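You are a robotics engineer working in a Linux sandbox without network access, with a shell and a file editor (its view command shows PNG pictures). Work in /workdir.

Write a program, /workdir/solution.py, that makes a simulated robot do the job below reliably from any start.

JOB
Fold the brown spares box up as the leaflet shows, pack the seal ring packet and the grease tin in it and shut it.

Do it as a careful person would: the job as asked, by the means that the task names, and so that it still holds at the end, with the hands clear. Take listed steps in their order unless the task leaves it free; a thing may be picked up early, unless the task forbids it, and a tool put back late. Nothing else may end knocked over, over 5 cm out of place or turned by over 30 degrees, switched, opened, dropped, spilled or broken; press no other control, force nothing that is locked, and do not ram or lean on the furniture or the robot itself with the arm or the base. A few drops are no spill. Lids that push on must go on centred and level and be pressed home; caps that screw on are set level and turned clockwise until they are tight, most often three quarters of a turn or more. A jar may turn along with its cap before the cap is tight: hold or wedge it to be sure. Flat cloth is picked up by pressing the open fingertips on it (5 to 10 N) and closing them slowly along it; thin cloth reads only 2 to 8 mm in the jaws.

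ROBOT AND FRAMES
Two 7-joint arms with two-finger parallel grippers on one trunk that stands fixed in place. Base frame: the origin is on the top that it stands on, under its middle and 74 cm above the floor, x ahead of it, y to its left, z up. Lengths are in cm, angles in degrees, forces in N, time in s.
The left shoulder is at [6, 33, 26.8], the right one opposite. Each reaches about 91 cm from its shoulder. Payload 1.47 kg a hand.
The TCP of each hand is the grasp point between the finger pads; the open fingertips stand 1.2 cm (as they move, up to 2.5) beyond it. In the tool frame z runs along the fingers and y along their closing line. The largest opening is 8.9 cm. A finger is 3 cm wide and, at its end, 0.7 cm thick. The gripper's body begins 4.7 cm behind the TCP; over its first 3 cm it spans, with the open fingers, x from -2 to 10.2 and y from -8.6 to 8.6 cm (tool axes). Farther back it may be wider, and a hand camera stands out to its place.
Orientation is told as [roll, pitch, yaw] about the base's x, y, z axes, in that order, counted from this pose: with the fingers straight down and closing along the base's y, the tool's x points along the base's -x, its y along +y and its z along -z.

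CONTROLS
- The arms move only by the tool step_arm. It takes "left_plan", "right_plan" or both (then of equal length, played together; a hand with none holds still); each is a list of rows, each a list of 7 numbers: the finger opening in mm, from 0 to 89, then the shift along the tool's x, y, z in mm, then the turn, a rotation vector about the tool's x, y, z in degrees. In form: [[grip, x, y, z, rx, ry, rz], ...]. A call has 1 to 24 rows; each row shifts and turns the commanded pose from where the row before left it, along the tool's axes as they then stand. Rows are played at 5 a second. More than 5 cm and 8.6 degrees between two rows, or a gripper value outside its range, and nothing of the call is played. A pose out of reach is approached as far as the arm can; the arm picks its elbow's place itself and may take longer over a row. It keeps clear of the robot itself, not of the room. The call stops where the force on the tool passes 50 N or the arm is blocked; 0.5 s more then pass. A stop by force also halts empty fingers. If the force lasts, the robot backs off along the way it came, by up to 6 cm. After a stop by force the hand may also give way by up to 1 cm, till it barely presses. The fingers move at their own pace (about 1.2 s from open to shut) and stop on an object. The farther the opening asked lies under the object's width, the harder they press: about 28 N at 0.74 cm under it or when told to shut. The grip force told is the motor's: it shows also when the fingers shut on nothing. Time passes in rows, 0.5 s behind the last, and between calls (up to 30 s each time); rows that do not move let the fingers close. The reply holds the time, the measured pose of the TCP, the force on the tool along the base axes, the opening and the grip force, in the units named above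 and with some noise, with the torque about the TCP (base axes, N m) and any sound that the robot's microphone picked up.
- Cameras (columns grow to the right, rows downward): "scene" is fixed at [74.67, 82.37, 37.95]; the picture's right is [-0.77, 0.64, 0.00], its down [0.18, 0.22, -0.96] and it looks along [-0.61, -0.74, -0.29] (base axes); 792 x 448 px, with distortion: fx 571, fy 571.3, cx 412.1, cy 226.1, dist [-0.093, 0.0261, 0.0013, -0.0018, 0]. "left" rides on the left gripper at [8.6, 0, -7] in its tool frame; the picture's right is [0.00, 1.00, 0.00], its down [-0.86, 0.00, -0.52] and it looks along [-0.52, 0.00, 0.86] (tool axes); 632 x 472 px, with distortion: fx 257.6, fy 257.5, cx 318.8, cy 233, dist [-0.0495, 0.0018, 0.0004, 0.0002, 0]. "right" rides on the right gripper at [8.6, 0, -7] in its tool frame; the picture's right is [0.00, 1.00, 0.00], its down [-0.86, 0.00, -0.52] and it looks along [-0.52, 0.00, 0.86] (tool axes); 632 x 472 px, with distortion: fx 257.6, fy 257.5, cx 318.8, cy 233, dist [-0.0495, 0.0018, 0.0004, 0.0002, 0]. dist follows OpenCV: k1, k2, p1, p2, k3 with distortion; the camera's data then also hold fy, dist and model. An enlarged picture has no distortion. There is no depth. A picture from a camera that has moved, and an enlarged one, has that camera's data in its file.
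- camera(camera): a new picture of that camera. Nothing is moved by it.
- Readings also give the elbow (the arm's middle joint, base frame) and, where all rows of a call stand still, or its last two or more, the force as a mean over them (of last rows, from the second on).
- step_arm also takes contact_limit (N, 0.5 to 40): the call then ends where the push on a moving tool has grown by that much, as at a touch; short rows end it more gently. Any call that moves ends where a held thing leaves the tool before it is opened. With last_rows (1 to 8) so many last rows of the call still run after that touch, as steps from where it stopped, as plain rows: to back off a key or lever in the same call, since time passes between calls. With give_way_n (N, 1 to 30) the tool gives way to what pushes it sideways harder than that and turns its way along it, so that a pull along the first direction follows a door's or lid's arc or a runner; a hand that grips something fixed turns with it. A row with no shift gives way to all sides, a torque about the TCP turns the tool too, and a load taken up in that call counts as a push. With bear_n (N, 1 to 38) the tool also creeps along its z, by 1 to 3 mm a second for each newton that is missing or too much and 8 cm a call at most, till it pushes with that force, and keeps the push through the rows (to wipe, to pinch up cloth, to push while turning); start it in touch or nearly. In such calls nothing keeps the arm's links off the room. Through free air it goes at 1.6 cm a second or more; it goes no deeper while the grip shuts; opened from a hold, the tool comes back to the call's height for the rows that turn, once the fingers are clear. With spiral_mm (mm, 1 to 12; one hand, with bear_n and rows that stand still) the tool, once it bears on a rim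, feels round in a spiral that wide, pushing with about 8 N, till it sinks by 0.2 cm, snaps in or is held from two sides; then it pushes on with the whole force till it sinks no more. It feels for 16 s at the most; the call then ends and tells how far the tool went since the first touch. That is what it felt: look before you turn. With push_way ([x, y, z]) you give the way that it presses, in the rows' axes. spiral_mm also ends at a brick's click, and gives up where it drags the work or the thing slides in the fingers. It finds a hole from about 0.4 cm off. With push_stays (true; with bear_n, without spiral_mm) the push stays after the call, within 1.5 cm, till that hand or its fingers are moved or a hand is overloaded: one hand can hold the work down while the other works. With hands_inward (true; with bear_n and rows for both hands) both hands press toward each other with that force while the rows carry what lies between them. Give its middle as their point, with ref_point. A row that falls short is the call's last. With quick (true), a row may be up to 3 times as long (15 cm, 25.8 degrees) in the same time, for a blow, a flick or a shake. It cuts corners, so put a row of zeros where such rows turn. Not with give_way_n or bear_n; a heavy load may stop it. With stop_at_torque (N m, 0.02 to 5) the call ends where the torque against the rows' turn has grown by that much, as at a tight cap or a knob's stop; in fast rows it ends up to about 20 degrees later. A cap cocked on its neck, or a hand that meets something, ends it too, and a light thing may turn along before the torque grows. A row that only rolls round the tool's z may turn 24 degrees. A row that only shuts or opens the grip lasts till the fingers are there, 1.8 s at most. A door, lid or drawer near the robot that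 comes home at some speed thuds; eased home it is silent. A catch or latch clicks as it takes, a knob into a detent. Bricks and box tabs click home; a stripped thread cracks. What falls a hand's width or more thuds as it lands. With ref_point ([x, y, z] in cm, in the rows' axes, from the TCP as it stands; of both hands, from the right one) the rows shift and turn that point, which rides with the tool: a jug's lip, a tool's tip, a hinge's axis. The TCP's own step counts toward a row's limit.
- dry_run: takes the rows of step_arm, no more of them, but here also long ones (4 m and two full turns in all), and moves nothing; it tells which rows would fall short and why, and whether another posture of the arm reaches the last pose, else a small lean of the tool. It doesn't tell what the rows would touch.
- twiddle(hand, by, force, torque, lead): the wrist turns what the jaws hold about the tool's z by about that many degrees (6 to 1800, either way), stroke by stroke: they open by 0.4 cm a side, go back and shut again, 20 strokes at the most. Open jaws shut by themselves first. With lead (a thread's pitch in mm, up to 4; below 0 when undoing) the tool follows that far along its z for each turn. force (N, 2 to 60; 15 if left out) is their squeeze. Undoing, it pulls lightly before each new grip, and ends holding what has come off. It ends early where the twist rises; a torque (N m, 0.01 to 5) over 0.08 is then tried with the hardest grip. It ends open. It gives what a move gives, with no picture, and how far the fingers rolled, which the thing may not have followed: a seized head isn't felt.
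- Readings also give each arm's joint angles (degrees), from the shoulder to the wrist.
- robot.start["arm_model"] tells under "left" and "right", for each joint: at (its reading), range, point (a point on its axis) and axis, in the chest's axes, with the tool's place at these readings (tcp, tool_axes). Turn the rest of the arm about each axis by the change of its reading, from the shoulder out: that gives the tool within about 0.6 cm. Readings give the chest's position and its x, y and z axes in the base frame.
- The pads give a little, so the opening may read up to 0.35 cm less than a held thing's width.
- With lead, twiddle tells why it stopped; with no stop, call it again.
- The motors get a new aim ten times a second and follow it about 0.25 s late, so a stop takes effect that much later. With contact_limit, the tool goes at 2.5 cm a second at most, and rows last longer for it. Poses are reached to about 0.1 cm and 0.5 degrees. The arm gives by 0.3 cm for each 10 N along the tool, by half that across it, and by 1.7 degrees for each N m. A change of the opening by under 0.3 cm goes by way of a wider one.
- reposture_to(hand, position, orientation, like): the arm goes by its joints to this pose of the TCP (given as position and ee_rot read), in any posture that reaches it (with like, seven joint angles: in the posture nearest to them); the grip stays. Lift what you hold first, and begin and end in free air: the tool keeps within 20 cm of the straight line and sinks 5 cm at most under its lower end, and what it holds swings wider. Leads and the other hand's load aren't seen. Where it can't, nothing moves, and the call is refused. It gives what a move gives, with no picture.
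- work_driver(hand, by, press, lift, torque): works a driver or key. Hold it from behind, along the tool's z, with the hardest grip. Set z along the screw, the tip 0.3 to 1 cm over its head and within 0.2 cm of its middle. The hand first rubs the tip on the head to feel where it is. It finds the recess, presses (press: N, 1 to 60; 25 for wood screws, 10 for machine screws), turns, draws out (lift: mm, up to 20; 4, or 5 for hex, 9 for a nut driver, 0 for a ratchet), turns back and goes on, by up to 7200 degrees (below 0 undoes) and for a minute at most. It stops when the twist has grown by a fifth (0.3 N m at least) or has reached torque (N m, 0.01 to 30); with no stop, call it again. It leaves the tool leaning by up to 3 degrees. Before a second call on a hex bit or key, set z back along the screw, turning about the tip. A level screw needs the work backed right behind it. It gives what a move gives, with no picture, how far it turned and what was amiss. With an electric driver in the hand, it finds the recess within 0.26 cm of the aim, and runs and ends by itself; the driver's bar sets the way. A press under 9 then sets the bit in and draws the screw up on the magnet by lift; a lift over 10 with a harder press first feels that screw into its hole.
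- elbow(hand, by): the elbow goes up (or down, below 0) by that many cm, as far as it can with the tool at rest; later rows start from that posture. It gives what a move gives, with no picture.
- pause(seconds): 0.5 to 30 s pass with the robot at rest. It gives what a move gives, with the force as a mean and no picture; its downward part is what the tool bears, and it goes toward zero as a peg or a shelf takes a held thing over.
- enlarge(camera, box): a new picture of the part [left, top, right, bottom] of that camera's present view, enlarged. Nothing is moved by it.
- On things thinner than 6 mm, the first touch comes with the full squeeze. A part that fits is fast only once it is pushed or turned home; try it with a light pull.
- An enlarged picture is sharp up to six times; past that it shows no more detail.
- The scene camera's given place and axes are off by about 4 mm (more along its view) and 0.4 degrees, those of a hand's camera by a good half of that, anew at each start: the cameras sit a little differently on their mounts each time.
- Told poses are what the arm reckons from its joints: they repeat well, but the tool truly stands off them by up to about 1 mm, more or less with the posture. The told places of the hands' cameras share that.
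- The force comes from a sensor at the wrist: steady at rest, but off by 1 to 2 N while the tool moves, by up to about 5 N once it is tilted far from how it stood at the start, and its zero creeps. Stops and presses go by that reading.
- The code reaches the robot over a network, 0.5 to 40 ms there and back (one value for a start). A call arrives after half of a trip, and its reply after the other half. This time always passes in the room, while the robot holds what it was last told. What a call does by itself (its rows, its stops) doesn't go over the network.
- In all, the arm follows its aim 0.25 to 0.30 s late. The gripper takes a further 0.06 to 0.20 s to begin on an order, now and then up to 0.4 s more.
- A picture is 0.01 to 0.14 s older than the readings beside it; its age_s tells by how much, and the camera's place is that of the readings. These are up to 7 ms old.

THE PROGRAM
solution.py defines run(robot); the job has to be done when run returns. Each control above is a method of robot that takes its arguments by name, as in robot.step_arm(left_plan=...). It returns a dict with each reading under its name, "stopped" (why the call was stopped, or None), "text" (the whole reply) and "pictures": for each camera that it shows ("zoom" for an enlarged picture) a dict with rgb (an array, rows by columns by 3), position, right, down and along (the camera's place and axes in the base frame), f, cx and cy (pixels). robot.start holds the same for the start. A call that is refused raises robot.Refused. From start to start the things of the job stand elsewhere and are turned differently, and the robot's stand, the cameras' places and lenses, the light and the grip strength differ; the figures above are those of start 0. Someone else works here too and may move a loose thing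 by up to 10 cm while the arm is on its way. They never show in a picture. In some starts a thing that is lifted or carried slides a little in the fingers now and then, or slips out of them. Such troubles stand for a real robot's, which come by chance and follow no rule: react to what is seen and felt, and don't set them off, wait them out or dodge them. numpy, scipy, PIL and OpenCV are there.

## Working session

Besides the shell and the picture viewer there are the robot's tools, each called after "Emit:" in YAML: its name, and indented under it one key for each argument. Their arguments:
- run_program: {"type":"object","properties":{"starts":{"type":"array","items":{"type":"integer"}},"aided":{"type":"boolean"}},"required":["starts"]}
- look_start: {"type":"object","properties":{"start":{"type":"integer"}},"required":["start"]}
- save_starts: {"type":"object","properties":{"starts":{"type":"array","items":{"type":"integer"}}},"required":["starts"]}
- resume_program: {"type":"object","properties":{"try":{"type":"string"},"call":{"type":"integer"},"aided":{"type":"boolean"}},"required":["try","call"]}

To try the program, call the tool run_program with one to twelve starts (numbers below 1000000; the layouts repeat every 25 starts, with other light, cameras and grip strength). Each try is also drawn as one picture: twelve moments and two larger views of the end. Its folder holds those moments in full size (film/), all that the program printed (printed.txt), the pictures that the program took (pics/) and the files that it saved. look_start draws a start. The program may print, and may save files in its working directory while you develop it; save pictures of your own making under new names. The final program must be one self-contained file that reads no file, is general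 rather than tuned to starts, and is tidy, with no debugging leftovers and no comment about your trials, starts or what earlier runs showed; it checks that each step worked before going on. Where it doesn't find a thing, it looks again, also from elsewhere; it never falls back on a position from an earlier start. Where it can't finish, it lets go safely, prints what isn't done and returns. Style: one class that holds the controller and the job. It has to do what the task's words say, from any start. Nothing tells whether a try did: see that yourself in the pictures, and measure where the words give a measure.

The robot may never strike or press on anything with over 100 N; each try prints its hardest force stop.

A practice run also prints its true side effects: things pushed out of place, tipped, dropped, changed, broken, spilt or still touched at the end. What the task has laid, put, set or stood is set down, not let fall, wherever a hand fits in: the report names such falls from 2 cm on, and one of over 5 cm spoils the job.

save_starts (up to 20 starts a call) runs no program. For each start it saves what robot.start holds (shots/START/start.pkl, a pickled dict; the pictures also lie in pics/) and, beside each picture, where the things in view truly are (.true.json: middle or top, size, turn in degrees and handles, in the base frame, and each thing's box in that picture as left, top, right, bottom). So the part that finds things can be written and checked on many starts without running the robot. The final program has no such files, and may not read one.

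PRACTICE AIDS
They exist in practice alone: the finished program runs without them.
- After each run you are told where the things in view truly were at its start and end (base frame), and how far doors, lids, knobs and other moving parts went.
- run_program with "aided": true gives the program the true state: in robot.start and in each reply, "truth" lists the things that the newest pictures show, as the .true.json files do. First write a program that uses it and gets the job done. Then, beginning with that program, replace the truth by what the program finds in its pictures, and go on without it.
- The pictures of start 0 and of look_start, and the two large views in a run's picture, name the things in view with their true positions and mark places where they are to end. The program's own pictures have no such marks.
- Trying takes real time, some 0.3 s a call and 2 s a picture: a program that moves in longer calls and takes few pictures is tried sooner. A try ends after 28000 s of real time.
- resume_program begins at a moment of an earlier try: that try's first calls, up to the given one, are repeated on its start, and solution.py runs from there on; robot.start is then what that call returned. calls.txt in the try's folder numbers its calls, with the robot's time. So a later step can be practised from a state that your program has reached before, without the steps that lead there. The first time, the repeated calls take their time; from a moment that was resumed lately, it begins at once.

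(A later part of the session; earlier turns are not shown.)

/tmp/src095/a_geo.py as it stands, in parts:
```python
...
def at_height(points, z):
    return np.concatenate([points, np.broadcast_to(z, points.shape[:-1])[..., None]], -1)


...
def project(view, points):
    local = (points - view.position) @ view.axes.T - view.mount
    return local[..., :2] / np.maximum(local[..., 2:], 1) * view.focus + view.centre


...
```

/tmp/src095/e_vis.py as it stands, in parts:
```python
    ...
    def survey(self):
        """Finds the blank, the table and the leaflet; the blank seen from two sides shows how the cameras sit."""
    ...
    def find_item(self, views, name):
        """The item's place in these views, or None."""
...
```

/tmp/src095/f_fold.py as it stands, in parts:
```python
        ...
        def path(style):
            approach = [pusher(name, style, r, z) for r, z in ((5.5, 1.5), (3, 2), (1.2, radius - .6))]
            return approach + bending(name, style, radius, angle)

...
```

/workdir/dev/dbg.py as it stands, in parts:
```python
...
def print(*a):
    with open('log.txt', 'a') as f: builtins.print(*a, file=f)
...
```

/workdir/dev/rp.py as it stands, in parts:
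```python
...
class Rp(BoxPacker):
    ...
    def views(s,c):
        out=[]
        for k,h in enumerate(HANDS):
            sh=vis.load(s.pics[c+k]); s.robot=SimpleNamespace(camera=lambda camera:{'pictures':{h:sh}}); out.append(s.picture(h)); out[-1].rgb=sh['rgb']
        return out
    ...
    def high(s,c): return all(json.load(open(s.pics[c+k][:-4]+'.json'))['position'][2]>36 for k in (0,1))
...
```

View /workdir/runs/095_start188/film.png

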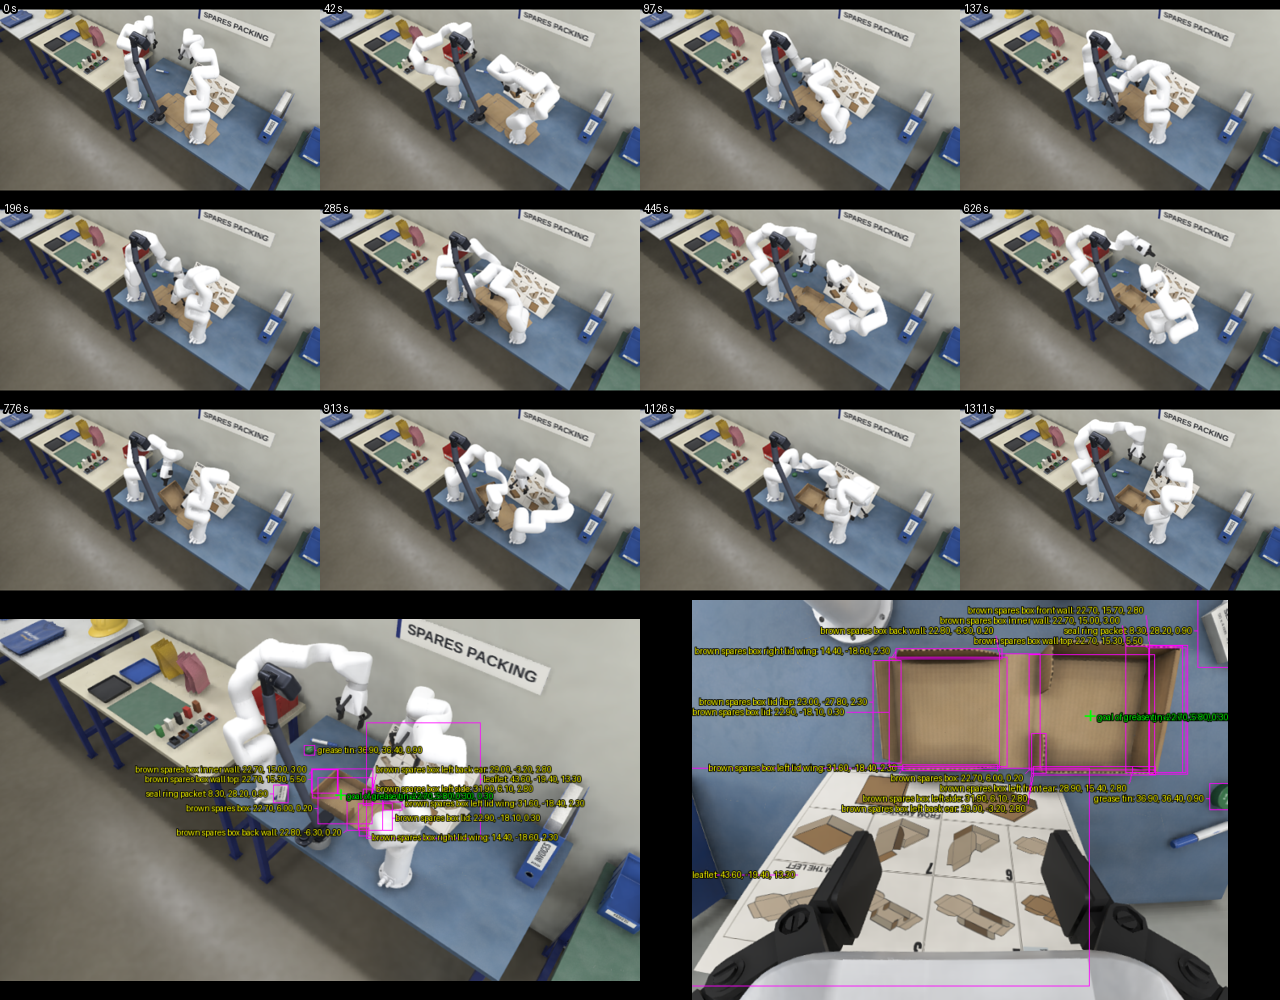

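```bash
cd /workdir && cat dev/pc; cat dev/rp.py; ls runs/095_start188/pics | head -8; ls runs/095_start188/pics | wc -l; ls runs/095_start188/film
```

```text
#!/usr/bin/env python3
# dev/pc run cols width call...  -> /tmp/a.png of the pictures taken by those calls
import sys,glob,re; sys.path.insert(0,'/workdir/dev'); from vis import mont
d=glob.glob('/workdir/runs/'+sys.argv[1]+'*')[0]
calls=[int(l.split()[0]) for l in open(d+'/calls.txt') if l.split()[-1]=='camera']
pics=sorted(glob.glob(d+'/pics/*.png'),key=lambda f:int(re.findall(r'(\d+)_[a-z]+\.png',f)[0]))
m=dict(zip(calls[::-1],pics[::-1])); mont([m[int(c)] for c in sys.argv[4:]],'/tmp/a.png',int(sys.argv[2]),int(sys.argv[3]))
"""replay vision on a clean run's pictures"""
import sys; sys.path.insert(0,'/workdir/dev')
from hz import *
import vis
def pics_of(run):
    d=glob.glob('/workdir/runs/'+run+'*')[0]
    calls=[int(l.split()[0]) for l in open(d+'/calls.txt') if l.split()[-1]=='camera']
    pics=sorted(glob.glob(d+'/pics/*.png'),key=lambda f:int(re.findall(r'(\d+)_[a-z]+\.png',f)[0]))
    return dict(sorted(zip(calls[::-1],pics[::-1])))
class Rp(BoxPacker):
    def __init__(s,run):
        BoxPacker.__init__(s,SimpleNamespace(start=pickle.load(open('/workdir/shots/0/start.pkl','rb'))))
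        s.pics=pics_of(run); s.queue=list(s.pics)[::2]
    def views(s,c):
        out=[]
        for k,h in enumerate(HANDS):
            sh=vis.load(s.pics[c+k]); s.robot=SimpleNamespace(camera=lambda camera:{'pictures':{h:sh}}); out.append(s.picture(h)); out[-1].rgb=sh['rgb']
        return out
    def look(s,*a,**k): return s.views(s.queue.pop(0))
    def body(s,hand,posture=None,radii=BERTHS): return BoxPacker.body(s,hand,posture,radii)[:5]
    def high(s,c): return all(json.load(open(s.pics[c+k][:-4]+'.json'))['position'][2]>36 for k in (0,1))
if __name__=='__main__':
    for run in sys.argv[2:]:
        b=Rp(run); b.survey(); print(run,'place',b.place,'leaflet',b.leaflet,'table',GRID[b.table].min(0),GRID[b.table].max(0),b.items,b.setback())
        for c in b.queue:
            if c>int(sys.argv[1]): break
            if b.high(c):
                b.follow_leaflet(b.views(c)); print(c,b.leaflet,b.setback())
            else: print(c,'  hands',*[shot_pose(glob.glob('/workdir/runs/'+run+'*')[0].split('/')[-1],c+k)[1].p for k in (0,1)])
000_left.json
000_left.png
000_right.json
000_right.png
000_scene.json
000_scene.png
006_left.json
006_left.png
410
00_0s.png
01_42s.png
02_97s.png
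03_137s.png
04_196s.png
05_285s.png
06_445s.png
07_626s.png
08_776s.png
09_913s.png
10_1126s.png
11_1311s.png
```

```bash
cd /workdir && cat src/g_pack.py | sed -n 1,150p; dev/pc 095_start188 4 400 640 641 644 645 648 649 654 655 658 659 662 663
```

```text
    # ---- Packing ----

    def in_box_frame(self, place):
        axes, origin = self.frame(self.place)
        return np.r_[(place[:2] - origin[:2]) @ axes[:2, :2], heading(turn(Z, place[2])[:, 0] @ axes)]

    def in_base_frame(self, place):
        axes, origin = self.frame(self.place)
        return np.r_[axes[:2, :2] @ place[:2] + origin[:2], heading(axes @ turn(Z, place[2])[:, 0])]

    def in_tray(self, place):
        return self.locked and place is not None and abs(self.in_box_frame(place)[:2]).max() < 7

    def free_spots(self, name):
        """The places in the tray that keep an item clear of the other one and of where the wings and the flap go in."""
        spots = [np.r_[placed(np.array([(7.2 - ITEMS[name].max(), aside)]), (0, 0, yaw))[0], yaw]
                 for yaw in (0, 90, 180, 270) for aside in (2, -2)]
        others = [placed(points_on(ITEMS[other]), self.in_box_frame(self.items[other])) for other in self.packed - {name}]
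        gaps = [min([1.1] + [length(placed(ITEMS[name], spot)[:, None] - other).min() for other in others])
                for spot in spots]
        return [spot for spot, between_them in zip(spots, gaps) if between_them > max(gaps) - .2]

    def leeway(self, name, taken):
        """A map of how far an item would keep off these cells, the other item and all that isn't bare table."""
        others = [placed(ITEMS[other], place) for other, place in self.items.items() if other != name and place is not None]
        return distance_to(taken | covered(others) | ~self.table | ~self.bare) - ITEMS[name].max()

    def off_tall(self):
        """A map of the distance to the robot and to all else that is taller than the box."""
        return np.minimum(self.off_posts(GRID), distance_to(self.heights(ITEMS) > RIM))

    def cramped(self, name, room):
        """Whether an item is hemmed in, or lies too near to where the robot stands to be taken with so much room."""
        off_posts = self.off_posts(placed(points_on(ITEMS[name]), self.items[name])).min()
        return room < -1 or off_posts < (10 if room < ENOUGH else 4)

    def draw_out(self, name):
        """Draws an item out into the open under the fingertips, since the open hand can't get round it where it lies."""
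        at, start = self.items[name][:2], self.in_box_frame(self.items[name])
        ends = at + ring(7, 16)
        merit = (np.minimum(self.off_tall(), 14) + np.minimum(GRID[..., 0], 22) / 2
                 + 1.5 * np.minimum(self.leeway(name, self.swept(self.place)), 4))[cells(ends)]
        merit[~self.table[cells(ends[:, None] + ring(4, 4))].all(1)] = -99
        if name in self.packed:
            ends = np.array([self.in_base_frame(spot)[:2] for spot in self.free_spots(name)])
            merit = -length(ends - at)
        away = self.in_box_frame(np.r_[at, heading(min(at - self.posts()[:, :2], key=length))])[2]
        top, ways = placed(ITEMS[name] * (1 - 1.3 / ITEMS[name].max(0)), start), []
        for k in np.argsort(-merit)[:min(3, sum(merit > merit.max() - 2))]:
            pull = (self.in_box_frame(np.r_[ends[k], 0]) - start) * (1, 1, 0)
            for (facing, share), lean, yaw in product(((heading(pull), 0), (away, 1)), (15, 30, 42), (90, -90)):
                outward = turn(Z, facing)[:2, 0]
                tips = np.r_[start[:2] + (top[(top @ outward).argmax()] - start[:2]) * share, ITEM_HEIGHT]
                pose = standing(tool(tips, facing + yaw, lean * outward))
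                ways.append(Way(None, [pose, shifted(pose, pull)]))
        return self.draw(self.off_card(ways, 2), 6)

    def draw(self, ways, newtons):
        """Presses the fingertips on something and draws it along."""
        part, _ = yield [ways, self.idle()]
        self.press(part.hand, part.path[0], newtons)
        self.move({part.hand: [shifted(self.here(part.hand), part.path[1].p - part.path[0].p)]}, contact_limit=12)

    def carry(self, name, spots):
        """Takes an item by its width and sets it down on one of the places that spots() gives."""
        def pose(place, yaw, lean, z, opening):
            grasp = tool(np.r_[place[:2] + (cos(yaw), sin(yaw)) * np.array(lean / 50), z], yaw,
                         (-lean * cos(yaw), -lean * sin(yaw)), ITEM_WIDTH)
            return shifted(grasp, Z * 1.5 * abs(sin(lean)))._replace(g=opening)

        x, y, _ = self.items[name]
        start, front, ways = self.in_box_frame(self.items[name]), self.in_box_frame(np.array([max(x, 21), y, 0])), []
        for lean, yaw in product((0, 15, -15, 30, 42), start[2] + np.arange(0, 360, 180 if len(ITEMS[name]) == 4 else 45)):
            ends = [(spot, spot[2] + flip) for spot in spots() for flip in (0, 180) if lean * cos(flip) >= 0]
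            ends.sort(key=lambda end: -cos(end[1] - yaw))
            for k in sorted(np.unique([spot[:2] for spot, _ in ends], True, axis=0)[1])[:4]:
                spot, end = ends[k]
                ways.append(Way(spot, [pose(start, yaw, lean, .3, 76), pose(start, yaw, lean, RIM + 2.5, ITEM_WIDTH),
                                       pose(front, yaw, lean, RIM + 2.5, ITEM_WIDTH),
                                       pose(spot, end, lean, RIM + 2.5, ITEM_WIDTH), pose(spot, end, lean, .6, ITEM_WIDTH)]))
        part, _ = yield [self.off_card(ways, 1), self.idle()]
        hand, (*way, end) = part.hand, [pose._replace(g=0) for pose in part.path[1:]]
        self.move({hand: part.path[:1]}, .3)
        if abs(self.grip(hand, 0) - ITEM_WIDTH) > 7:
            self.lay_flat(hand)
            raise RuntimeError('the grasp failed')
        self.carrier, self.items[name] = hand, None
        self.packed.discard(name)
        self.slipped.add(name)
        self.move({hand: way}, 2.5)
        self.items[name] = self.in_base_frame(part.style)
        if self.move({hand: [shifted(end, Z * .5)]}, contact_limit=5):
            print(f'The {name} touched something on its way down.')
        else:
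            self.zero[hand] = np.array(self.reading[f'{hand}_contact_force'])
            self.move({hand: [shifted(end, Z * -.5)]}, .1, contact_limit=3)
        self.carrier = None
        self.slipped.discard(name)
        self.grip(hand, ITEM_WIDTH + 12)

    def lay_flat(self, hand):
        """If the fingers have shut on an item that stands on edge, tips it over toward where there is room."""
        if abs(self.measured(hand).g - 10 * ITEM_HEIGHT) < 5:
            self.grip(hand, 30)
            top = shifted(self.here(hand), Z * (3.5 - tips_of(self.here(hand))[2]))
            end = max((shifted(top, top.R[:, 1] * way) for way in (6, -6)),
                      key=lambda pose: (self.over_table(pose), length(self.raised_points() - tips_of(pose)).min()))
            self.move({hand: [top, end]}, contact_limit=6)

    def search(self, name):
        """Looks along the table till the item is found."""
        for x, y, pitch in (24, 18, 25), (24, 40, 20), (20, 50, 30), (27, 22, -10):
            if self.items[name] is None:
                self.engage([[Way(None, [self.local(tool(np.array([x, side, 30]), yaw, (pitch, 0), 89))])
                              for yaw in (0, 180)] for side in (y, -y)])
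                self.find_items([self.picture(hand) for hand in HANDS])
        if self.items[name] is None:
            raise RuntimeError('it is nowhere to be seen')

    # ---- Moving the box ----

    def home(self):
        """The place of the box that suits both arms best."""
        return np.array([24.5, -6 * self.mirror, 90 - 90 * self.mirror])

    def moved(self, pose, place):
        """A pose as it would stand if it went along with the box to another place."""
        (axes, origin), (new_axes, new_origin) = self.frame(self.place), self.frame(place)
        return Pose((new_axes @ pose.p + new_origin - origin) @ axes, axes.T @ new_axes @ pose.R, pose.g)

    def drag(self, place):
        """Drags the flat blank some way toward a place under both hands, which slip on it a little."""
        ends = np.array([(0, -3), (0, 25)])
        share = min(1, 12 / length(placed(ends, place) - placed(ends, self.place)).max())
        place, roles = self.place + (place - self.place) * share, []
        for out, rows in (-1, (-5, -14)), (1, (22, 8)):
            poses = [tool(np.array([u, v, CARD]), yaw)
                     for u, v, yaw in product((0, 4, -4, 7, -7, 11), rows, (out * 90, 0, 180))]
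            paths = [[pose, shifted(pose, 1.25 * (self.moved(pose, place).p - pose.p))] for pose in poses]
            roles.append([Way(None, path) for path in paths if all(map(self.over_table, path))])
        parts = yield roles
        self.move({part.hand: [shifted(part.path[0], Z * .1)] for part in parts})
        self.move({part.hand: [self.here(part.hand)] * 6 + [shifted(part.path[1], Z * .1)] for part in parts}, .8, bear_n=7)
        self.place = place

    def slide(self, place):
        """Takes the box by a side wall and slides it to a place."""
        ways = [Way(None, [astride, *(self.moved(astride, at) for at in np.linspace(self.place, place, 4))])
                for astride, _ in self.pinches(SIDES, (3, 0, 5.5, -3, -5.5), [0])]
        part, _ = yield [ways, self.idle()]
```

View /tmp/a.png

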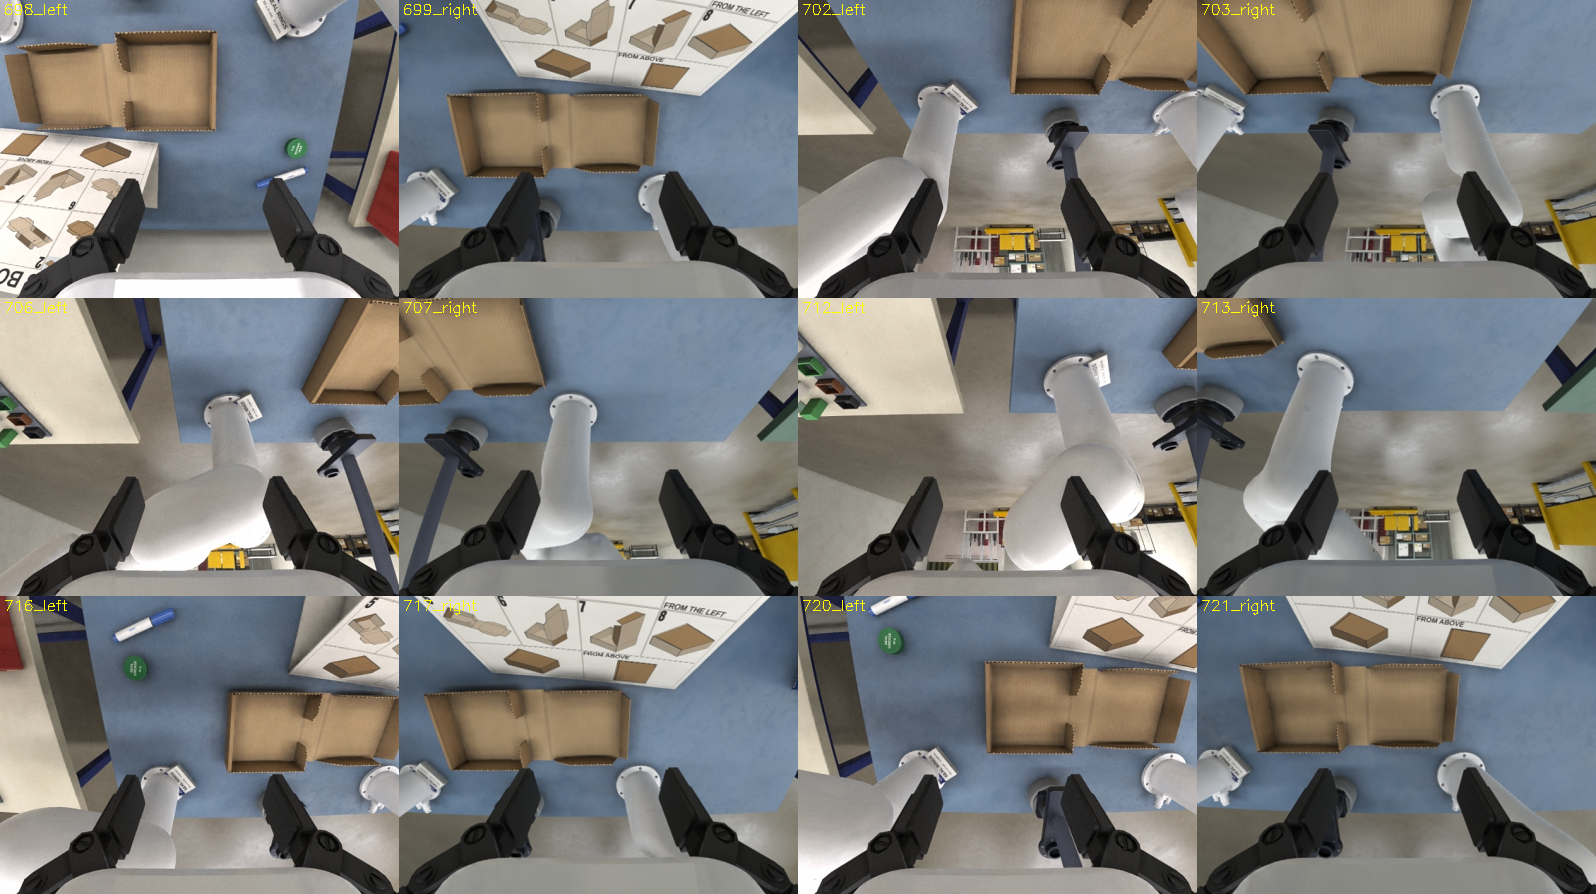

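```bash
cd /workdir && sed -n 1,110p src/a_geo.py; grep -n "def best_match" -A22 src/a_geo.py; grep -n "def from_above" -A16 src/a_geo.py; grep -n "def support" -A8 src/a_geo.py
```

```text
"""Folds the spares box from its flat blank, packs the packet and the tin in it and shuts it.

Lengths are in cm, angles in degrees, forces in N and finger openings in mm. All handwork is written in the box frame:
its origin is the middle of the box's base, u runs across it away from the robot and v toward the lid.
"""
import re
from collections import Counter, namedtuple
from contextlib import suppress
from functools import partial
from itertools import chain, product
from types import SimpleNamespace

import cv2
import numpy as np
from scipy import ndimage
from scipy.spatial import KDTree
from scipy.spatial.transform import Rotation

Pose = namedtuple('Pose', 'p R g')                          # TCP, tool axes, finger opening
Panel = namedtuple('Panel', 'parent out hinge outline')     # the crease lies `hinge` from the origin along `out`
Way = namedtuple('Way', 'style path key', defaults=[0])     # one way to play a role; like keys go together best
Part = namedtuple('Part', 'hand style path key posture room cost balls')  # a way as one arm would go it
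Step = namedtuple('Step', 'label done action creases item', defaults=[(), None])

HANDS = ('left', 'right')
OTHER = {'left': 'right', 'right': 'left'}
X, Y, Z = np.eye(3)
DOWN = np.diag([-1., 1., -1.])

# Balls that cover the right arm at zero readings, from its foot: (link, x, y, z, radius). The left is its mirror image.
LINK_BALLS = np.array([
    (0, 0, 0, 5, 5), (0, 0, 0, 10, 4.8), (0, 0, 0, 15, 4.8), (0, 0, 0, 21, 4.8), (0, 0, 0, 26.8, 6.8), (0, 0, 5, 26.8, 5),
    (1, 0, 10.5, 26.8, 5.3), (1, 0, 10.5, 33, 4.8), (1, 0, 10, 39, 5), (1, 0, 5, 39, 4.5), (1, 0, 0, 39.5, 5),
    (1, 0, 0, 46, 4.5), (2, 0, 0, 51, 6.5), (2, 5.25, 0, 56, 7), (2, 5.25, -4.5, 56, 6.6), (3, 5.25, -9, 56, 7),
    (3, 1.5, -9, 60.5, 6.6), (3, -2.5, -8.5, 65, 6.8), (3, -2.5, -4, 65, 6.3), (3, -2.5, 0, 66, 6.6),
    (3, -2.5, 0, 72, 6.2), (4, -2.5, -1, 77, 4), (4, -2.5, -6, 83, 3.3), (4, -2.5, -6, 90.4, 4),
    (5, -2.5, 2, 90.4, 4.5), (5, -6, 3, 90.4, 4.2), (5, -10.1, 0, 89, 4.8), (5, -10.1, 0, 95, 4.3),
    (5, -10.1, 0, 100, 4.3)])
# Balls that cover a hand, in its tool frame: (x, y, z, radius, share of the opening that adds to y).
HAND_BALLS = np.array([
    (0, 2.2, -10, 3.6, 0), (0, -2.2, -10, 3.6, 0), (-3.8, 0, -10, 2.8, 0), (9.2, 0, -8, 2.9, 0), (6.5, 0, -12, 2, 0),
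    (0, 3.3, -5.5, 2, .4), (0, -3.3, -5.5, 2, -.4), (0, .3, -2, 1.5, .5), (0, -.3, -2, 1.5, -.5),
    (0, 0, .3, 1.2, .5), (0, 0, .3, 1.2, -.5)])
LINKS, RADII = LINK_BALLS[:, 0].astype(int), np.r_[LINK_BALLS[:, 4], HAND_BALLS[:, 3]]
BERTHS = RADII + np.pad((3.6, 3.3, 3, 2.2), (0, len(RADII) - 4))  # the arms give their columns a wide berth
COLUMN, MOVING, UPPER_ARM, ELBOW, WRIST, HAND = slice(5), slice(5, None), slice(12), 13, slice(22, 29), slice(29, None)
# The pole between the arms: (x, y, z, radius).
POLE_BALLS = np.array([(0, 0, 2, 4.9), (5.3, 0, 10, 3), (1.5, 0, 9, 3.5), (-3, 0, 10, 3), (-7, 0, 10, 3.5)]
                      + [(.2 - .268 * z, 0, 11.4 + z, 2.4) for z in range(3, 75, 3)])
FLANGE, POLE_FOOT, ROOM_BEHIND, ELBOW_RESERVE = 6.3, 3.6, 27, np.array([0, 0, 0, 8, 0, 0, 0])
AMPLE, ENOUGH = 3., 1.                  # room around a working arm
TRAVEL_ROOM = 6, 3, 3, 3, 2, 2, .5       # room around a travelling arm, in the order of clearance()

# Maps of the table: cell size, the place of the first cell, and the place of every cell.
CELL, CORNER = .5, np.array([-40., -80.])
GRID = CORNER + CELL * np.stack(np.mgrid[:220, :320], -1)
LEVELS = np.arange(48, dtype='f')


def band(v0, v1, half0, half1):
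    return np.array([(-half0, v0), (half0, v0), (half1, v1), (-half1, v1)], float)


def ring(radius, count):
    angles = np.linspace(0, 2 * np.pi, count, endpoint=False)
    return radius * np.c_[np.cos(angles), np.sin(angles)]


def blank_panels():
    """The panels of the flat blank, each after its parent. The base and the back wall seesaw on the table."""
    ear = np.array([(9.43, 9.3), (14.2, 9.3), (14.2, 13.35), (13.2, 15.3), (9.43, 15.3)])
    wall = np.array([(9.15, -9.4), (14.36, -9.4), (14.36, 9.4), (9.15, 9.4)])
    wing = np.array([(8.65, 15.65), (10.65, 16.5), (11.85, 18), (13.1, 20.9), (13.1, 30.8), (8.65, 32.55)])
    panels = {'base': Panel(None, -Y, -9.65, band(-9.65, 9.65, 9.15, 9.15)),
              'front wall': Panel('base', -Y, 9.65, band(-9.65, -14.95, 9.28, 9.28)),
              'wall top': Panel('front wall', -Y, 14.95, band(-14.95, -15.65, 9.28, 8.85)),
              'inner wall': Panel('wall top', -Y, 15.65, band(-15.65, -20.8, 8.85, 8.53)),
              'back wall': Panel(None, Y, 9.65, band(9.65, 15, 9.1, 9.1)),
              'lid': Panel('back wall', Y, 15, band(15, 33.3, 8.68, 8.68)),
              'flap': Panel('lid', Y, 33.3, band(33.3, 37.7, 8.1, 6.95))}
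    for side, s in (('far', 1), ('near', -1)):
        panels[f'{side} side'] = Panel('base', s * X, 9.15, wall * (s, 1))
        panels[f'{side} front ear'] = Panel(f'{side} side', -Y, 9.3, ear * (s, -1))
        panels[f'{side} back ear'] = Panel(f'{side} side', Y, 9.3, ear * (s, 1))
        panels[f'{side} wing'] = Panel('lid', s * X, 8.65, wing * (s, 1))
    return panels


def points_on(outline):
    """The corners of an outline and points 1 cm apart within it."""
    low, high = outline.min(0), outline.max(0)
    inner = [p for p in product(*map(np.arange, low + .1, high)) if cv2.pointPolygonTest(outline.astype('f'), p, 0) > 0]
    return np.r_[outline, inner]


PANELS = blank_panels()
WIDTH = {name: (panel.outline @ panel.out[:2]).max() - panel.hinge for name, panel in PANELS.items()}
SAMPLES = {name: points_on(panel.outline) for name, panel in PANELS.items()}
SIDES, WINGS = ('far side', 'near side'), ('far wing', 'near wing')
FRONT_EARS, BACK_EARS = ('near front ear', 'far front ear'), ('far back ear', 'near back ear')
FRONT, SEESAW, SPINE = ('front wall', 'wall top', 'inner wall'), ('base', 'back wall'), ('base', 'back wall', 'lid')
BACK_CREASE = np.array([0, 9.65, .15])
CARD, RIM = .3, 5.5
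SET_SHARE = .58  # of a bend, this much stays when the card springs back
ITEMS = {'seal ring packet': band(-2.6, 2.6, 4.25, 4.25), 'grease tin': ring(2.55, 16)}
ITEM_HEIGHT, ITEM_WIDTH = 1.8, 51
LEAFLET, LEAFLET_FOOT, LEAFLET_SLOPE = band(0, 14.5, 21, 21), band(0, 19.5, 21, 21), 1.88
WORK_DEPTH = 31.8  # how much free table the blank needs ahead of the robot


289:def best_match(evidence, outlines, surround, turns):
290-    """The share of agreeing cells, and the place, where a map best shows the outlines with nothing in their surround."""
291-    half, best = int(length(np.concatenate(outlines + surround)).max() / CELL) + 1, (-1, None)
292-    for angle in turns:
293-        inner, outer = (drawn((2 * half + 1,) * 2, [placed(o, (0, 0, angle))[:, ::-1] / CELL + half for o in shapes])
294-                        for shapes in (outlines, outlines + surround))
295-        score = cv2.filter2D(evidence.astype('f'), -1, (2. * inner - outer) / outer.sum(), borderType=cv2.BORDER_CONSTANT)
296-        if score.max() > best[0]:
297-            best = score.max(), np.r_[GRID.reshape(-1, 2)[score.argmax()], angle]
298-    return best
299-
300-
301-def climb(score, values, steps, halvings):
302-    """Raises score(values) by ever smaller steps along one value at a time."""
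303-    best = score(values)
304-    for scale in .5 ** np.arange(halvings + 1):
305-        before = None
306-        while before != best:
307-            before = best
308-            for step, sign in product(np.diag(steps), (scale, -scale)):
309-                while (tried := score(values + step * sign)) > best:
310-                    best, values = tried, values + step * sign
311-    return values
276:def from_above(views, kind, z):
277-    """A map of where `kind` is (above 0) and is not (below 0) seen at the height z."""
278-    maps = [cv2.remap(view.evidence[kind], project(view, at_height(GRID, z)).astype('f'), None, cv2.INTER_LINEAR)
279-            for view in views]
280-    return np.clip(sum(maps), -1, 1)
281-
282-
283-def support(views, kind, solids):
284-    """How many more pixels speak for than against `kind` being where the solids are."""
285-    masks = [silhouette(view, solids) for view in views]
286-    return sum(cv2.mean(view.evidence[kind], mask)[0] * cv2.countNonZero(mask) for view, mask in zip(views, masks))
287-
288-
289-def best_match(evidence, outlines, surround, turns):
290-    """The share of agreeing cells, and the place, where a map best shows the outlines with nothing in their surround."""
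291-    half, best = int(length(np.concatenate(outlines + surround)).max() / CELL) + 1, (-1, None)
292-    for angle in turns:
283:def support(views, kind, solids):
284-    """How many more pixels speak for than against `kind` being where the solids are."""
285-    masks = [silhouette(view, solids) for view in views]
286-    return sum(cv2.mean(view.evidence[kind], mask)[0] * cv2.countNonZero(mask) for view, mask in zip(views, masks))
287-
288-
289-def best_match(evidence, outlines, surround, turns):
290-    """The share of agreeing cells, and the place, where a map best shows the outlines with nothing in their surround."""
291-    half, best = int(length(np.concatenate(outlines + surround)).max() / CELL) + 1, (-1, None)
```

```bash
cd /workdir && cat > /tmp/t1.py <<'E'
import sys; sys.path.insert(0,'/workdir/dev')
from rp import *
b=Rp('095_start188'); b.survey(); print(b.items)
last=0
for c in b.queue:
    if b.high(c):
        p=b.find_item(b.views(c),'seal ring packet'); print(c, None if p is None else np.round(p,1), end='; ')
    if c>400: break
E
python3 /tmp/t1.py
```

```text
{'seal ring packet': array([ 2.5, 21. , 28. ]), 'grease tin': array([15.2, 22.7,  0. ])}
36 None; 58 None; 91 None; 118 None; 143 None; 169 None; 197 None; 217 None; 248 None; 266 None; 296 None; 322 None; 340 None; 390 None; 414 None; 
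```

```bash
cd /workdir && head -40 runs/095_start188/calls.txt | grep camera | tr '\n' ';'; C=$(head -40 runs/095_start188/calls.txt | grep camera | cut -d' ' -f1 | tail -12 | tr '\n' ' '); dev/pc 095_start188 4 400 $C
```

```text
5 7.1 s camera;6 7.1 s camera;14 24.2 s camera;15 24.2 s camera;21 44.7 s camera;22 44.7 s camera;24 48.1 s camera;25 48.1 s camera;36 70.3 s camera;37 70.3 s camera;
```

View /tmp/a.png

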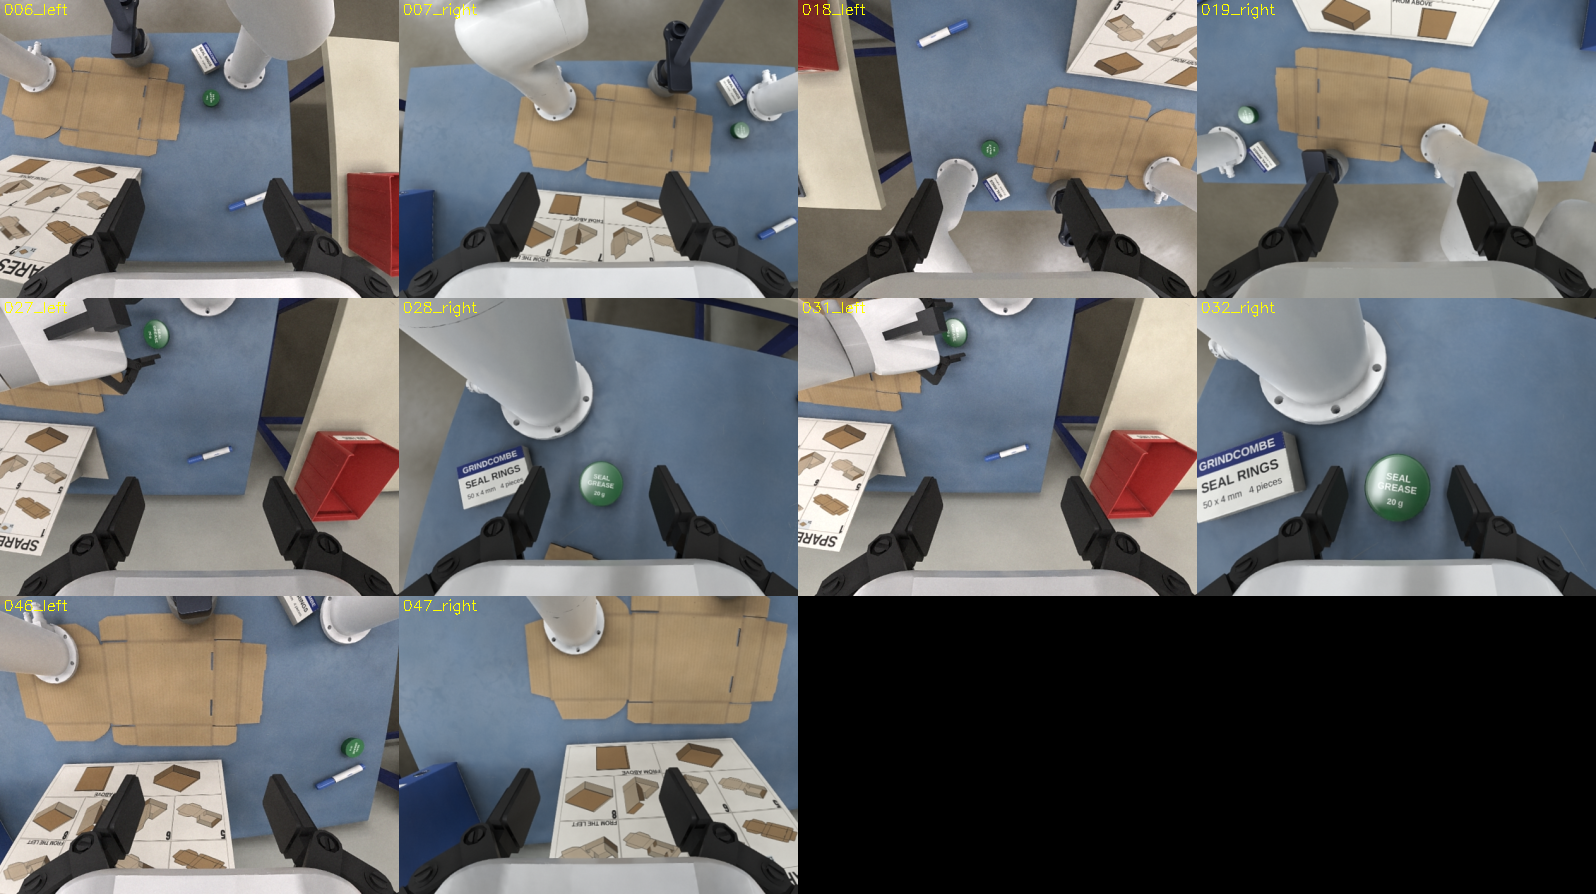

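```bash
cd /workdir && cat > /tmp/t2.py <<'E'
import sys; sys.path.insert(0,'/workdir/dev')
from rp import *
b=Rp('095_start188'); b.survey()
tiles=[]
G=np.stack(np.meshgrid(np.arange(25,-8,-.2),np.arange(42,9,-.2),indexing='ij'),-1)
for c in b.queue:
    if c>645: break
    best=None
    for v in b.views(c):
        px=project(v,at_height(G,1.8)).astype('f')
        im=cv2.remap(v.rgb,px,None,cv2.INTER_LINEAR)
        q=project(v,np.array([[5,23,1.8]]))[0]
        ok=0<q[0]<632 and 0<q[1]<400
        if ok and (best is None or (im.sum(-1)>0).mean()>best[0]): best=((im.sum(-1)>0).mean(),im)
    if best:
        im=best[1].copy(); cv2.putText(im,str(c),(2,14),0,.5,(255,255,0),1); tiles.append(im)
n=9
while len(tiles)%n: tiles.append(0*tiles[0])
from PIL import Image
Image.fromarray(np.vstack([np.hstack(tiles[i:i+n]) for i in range(0,len(tiles),n)])).save('/tmp/a.png')
E
python3 /tmp/t2.py
```

```text
(no output)
```

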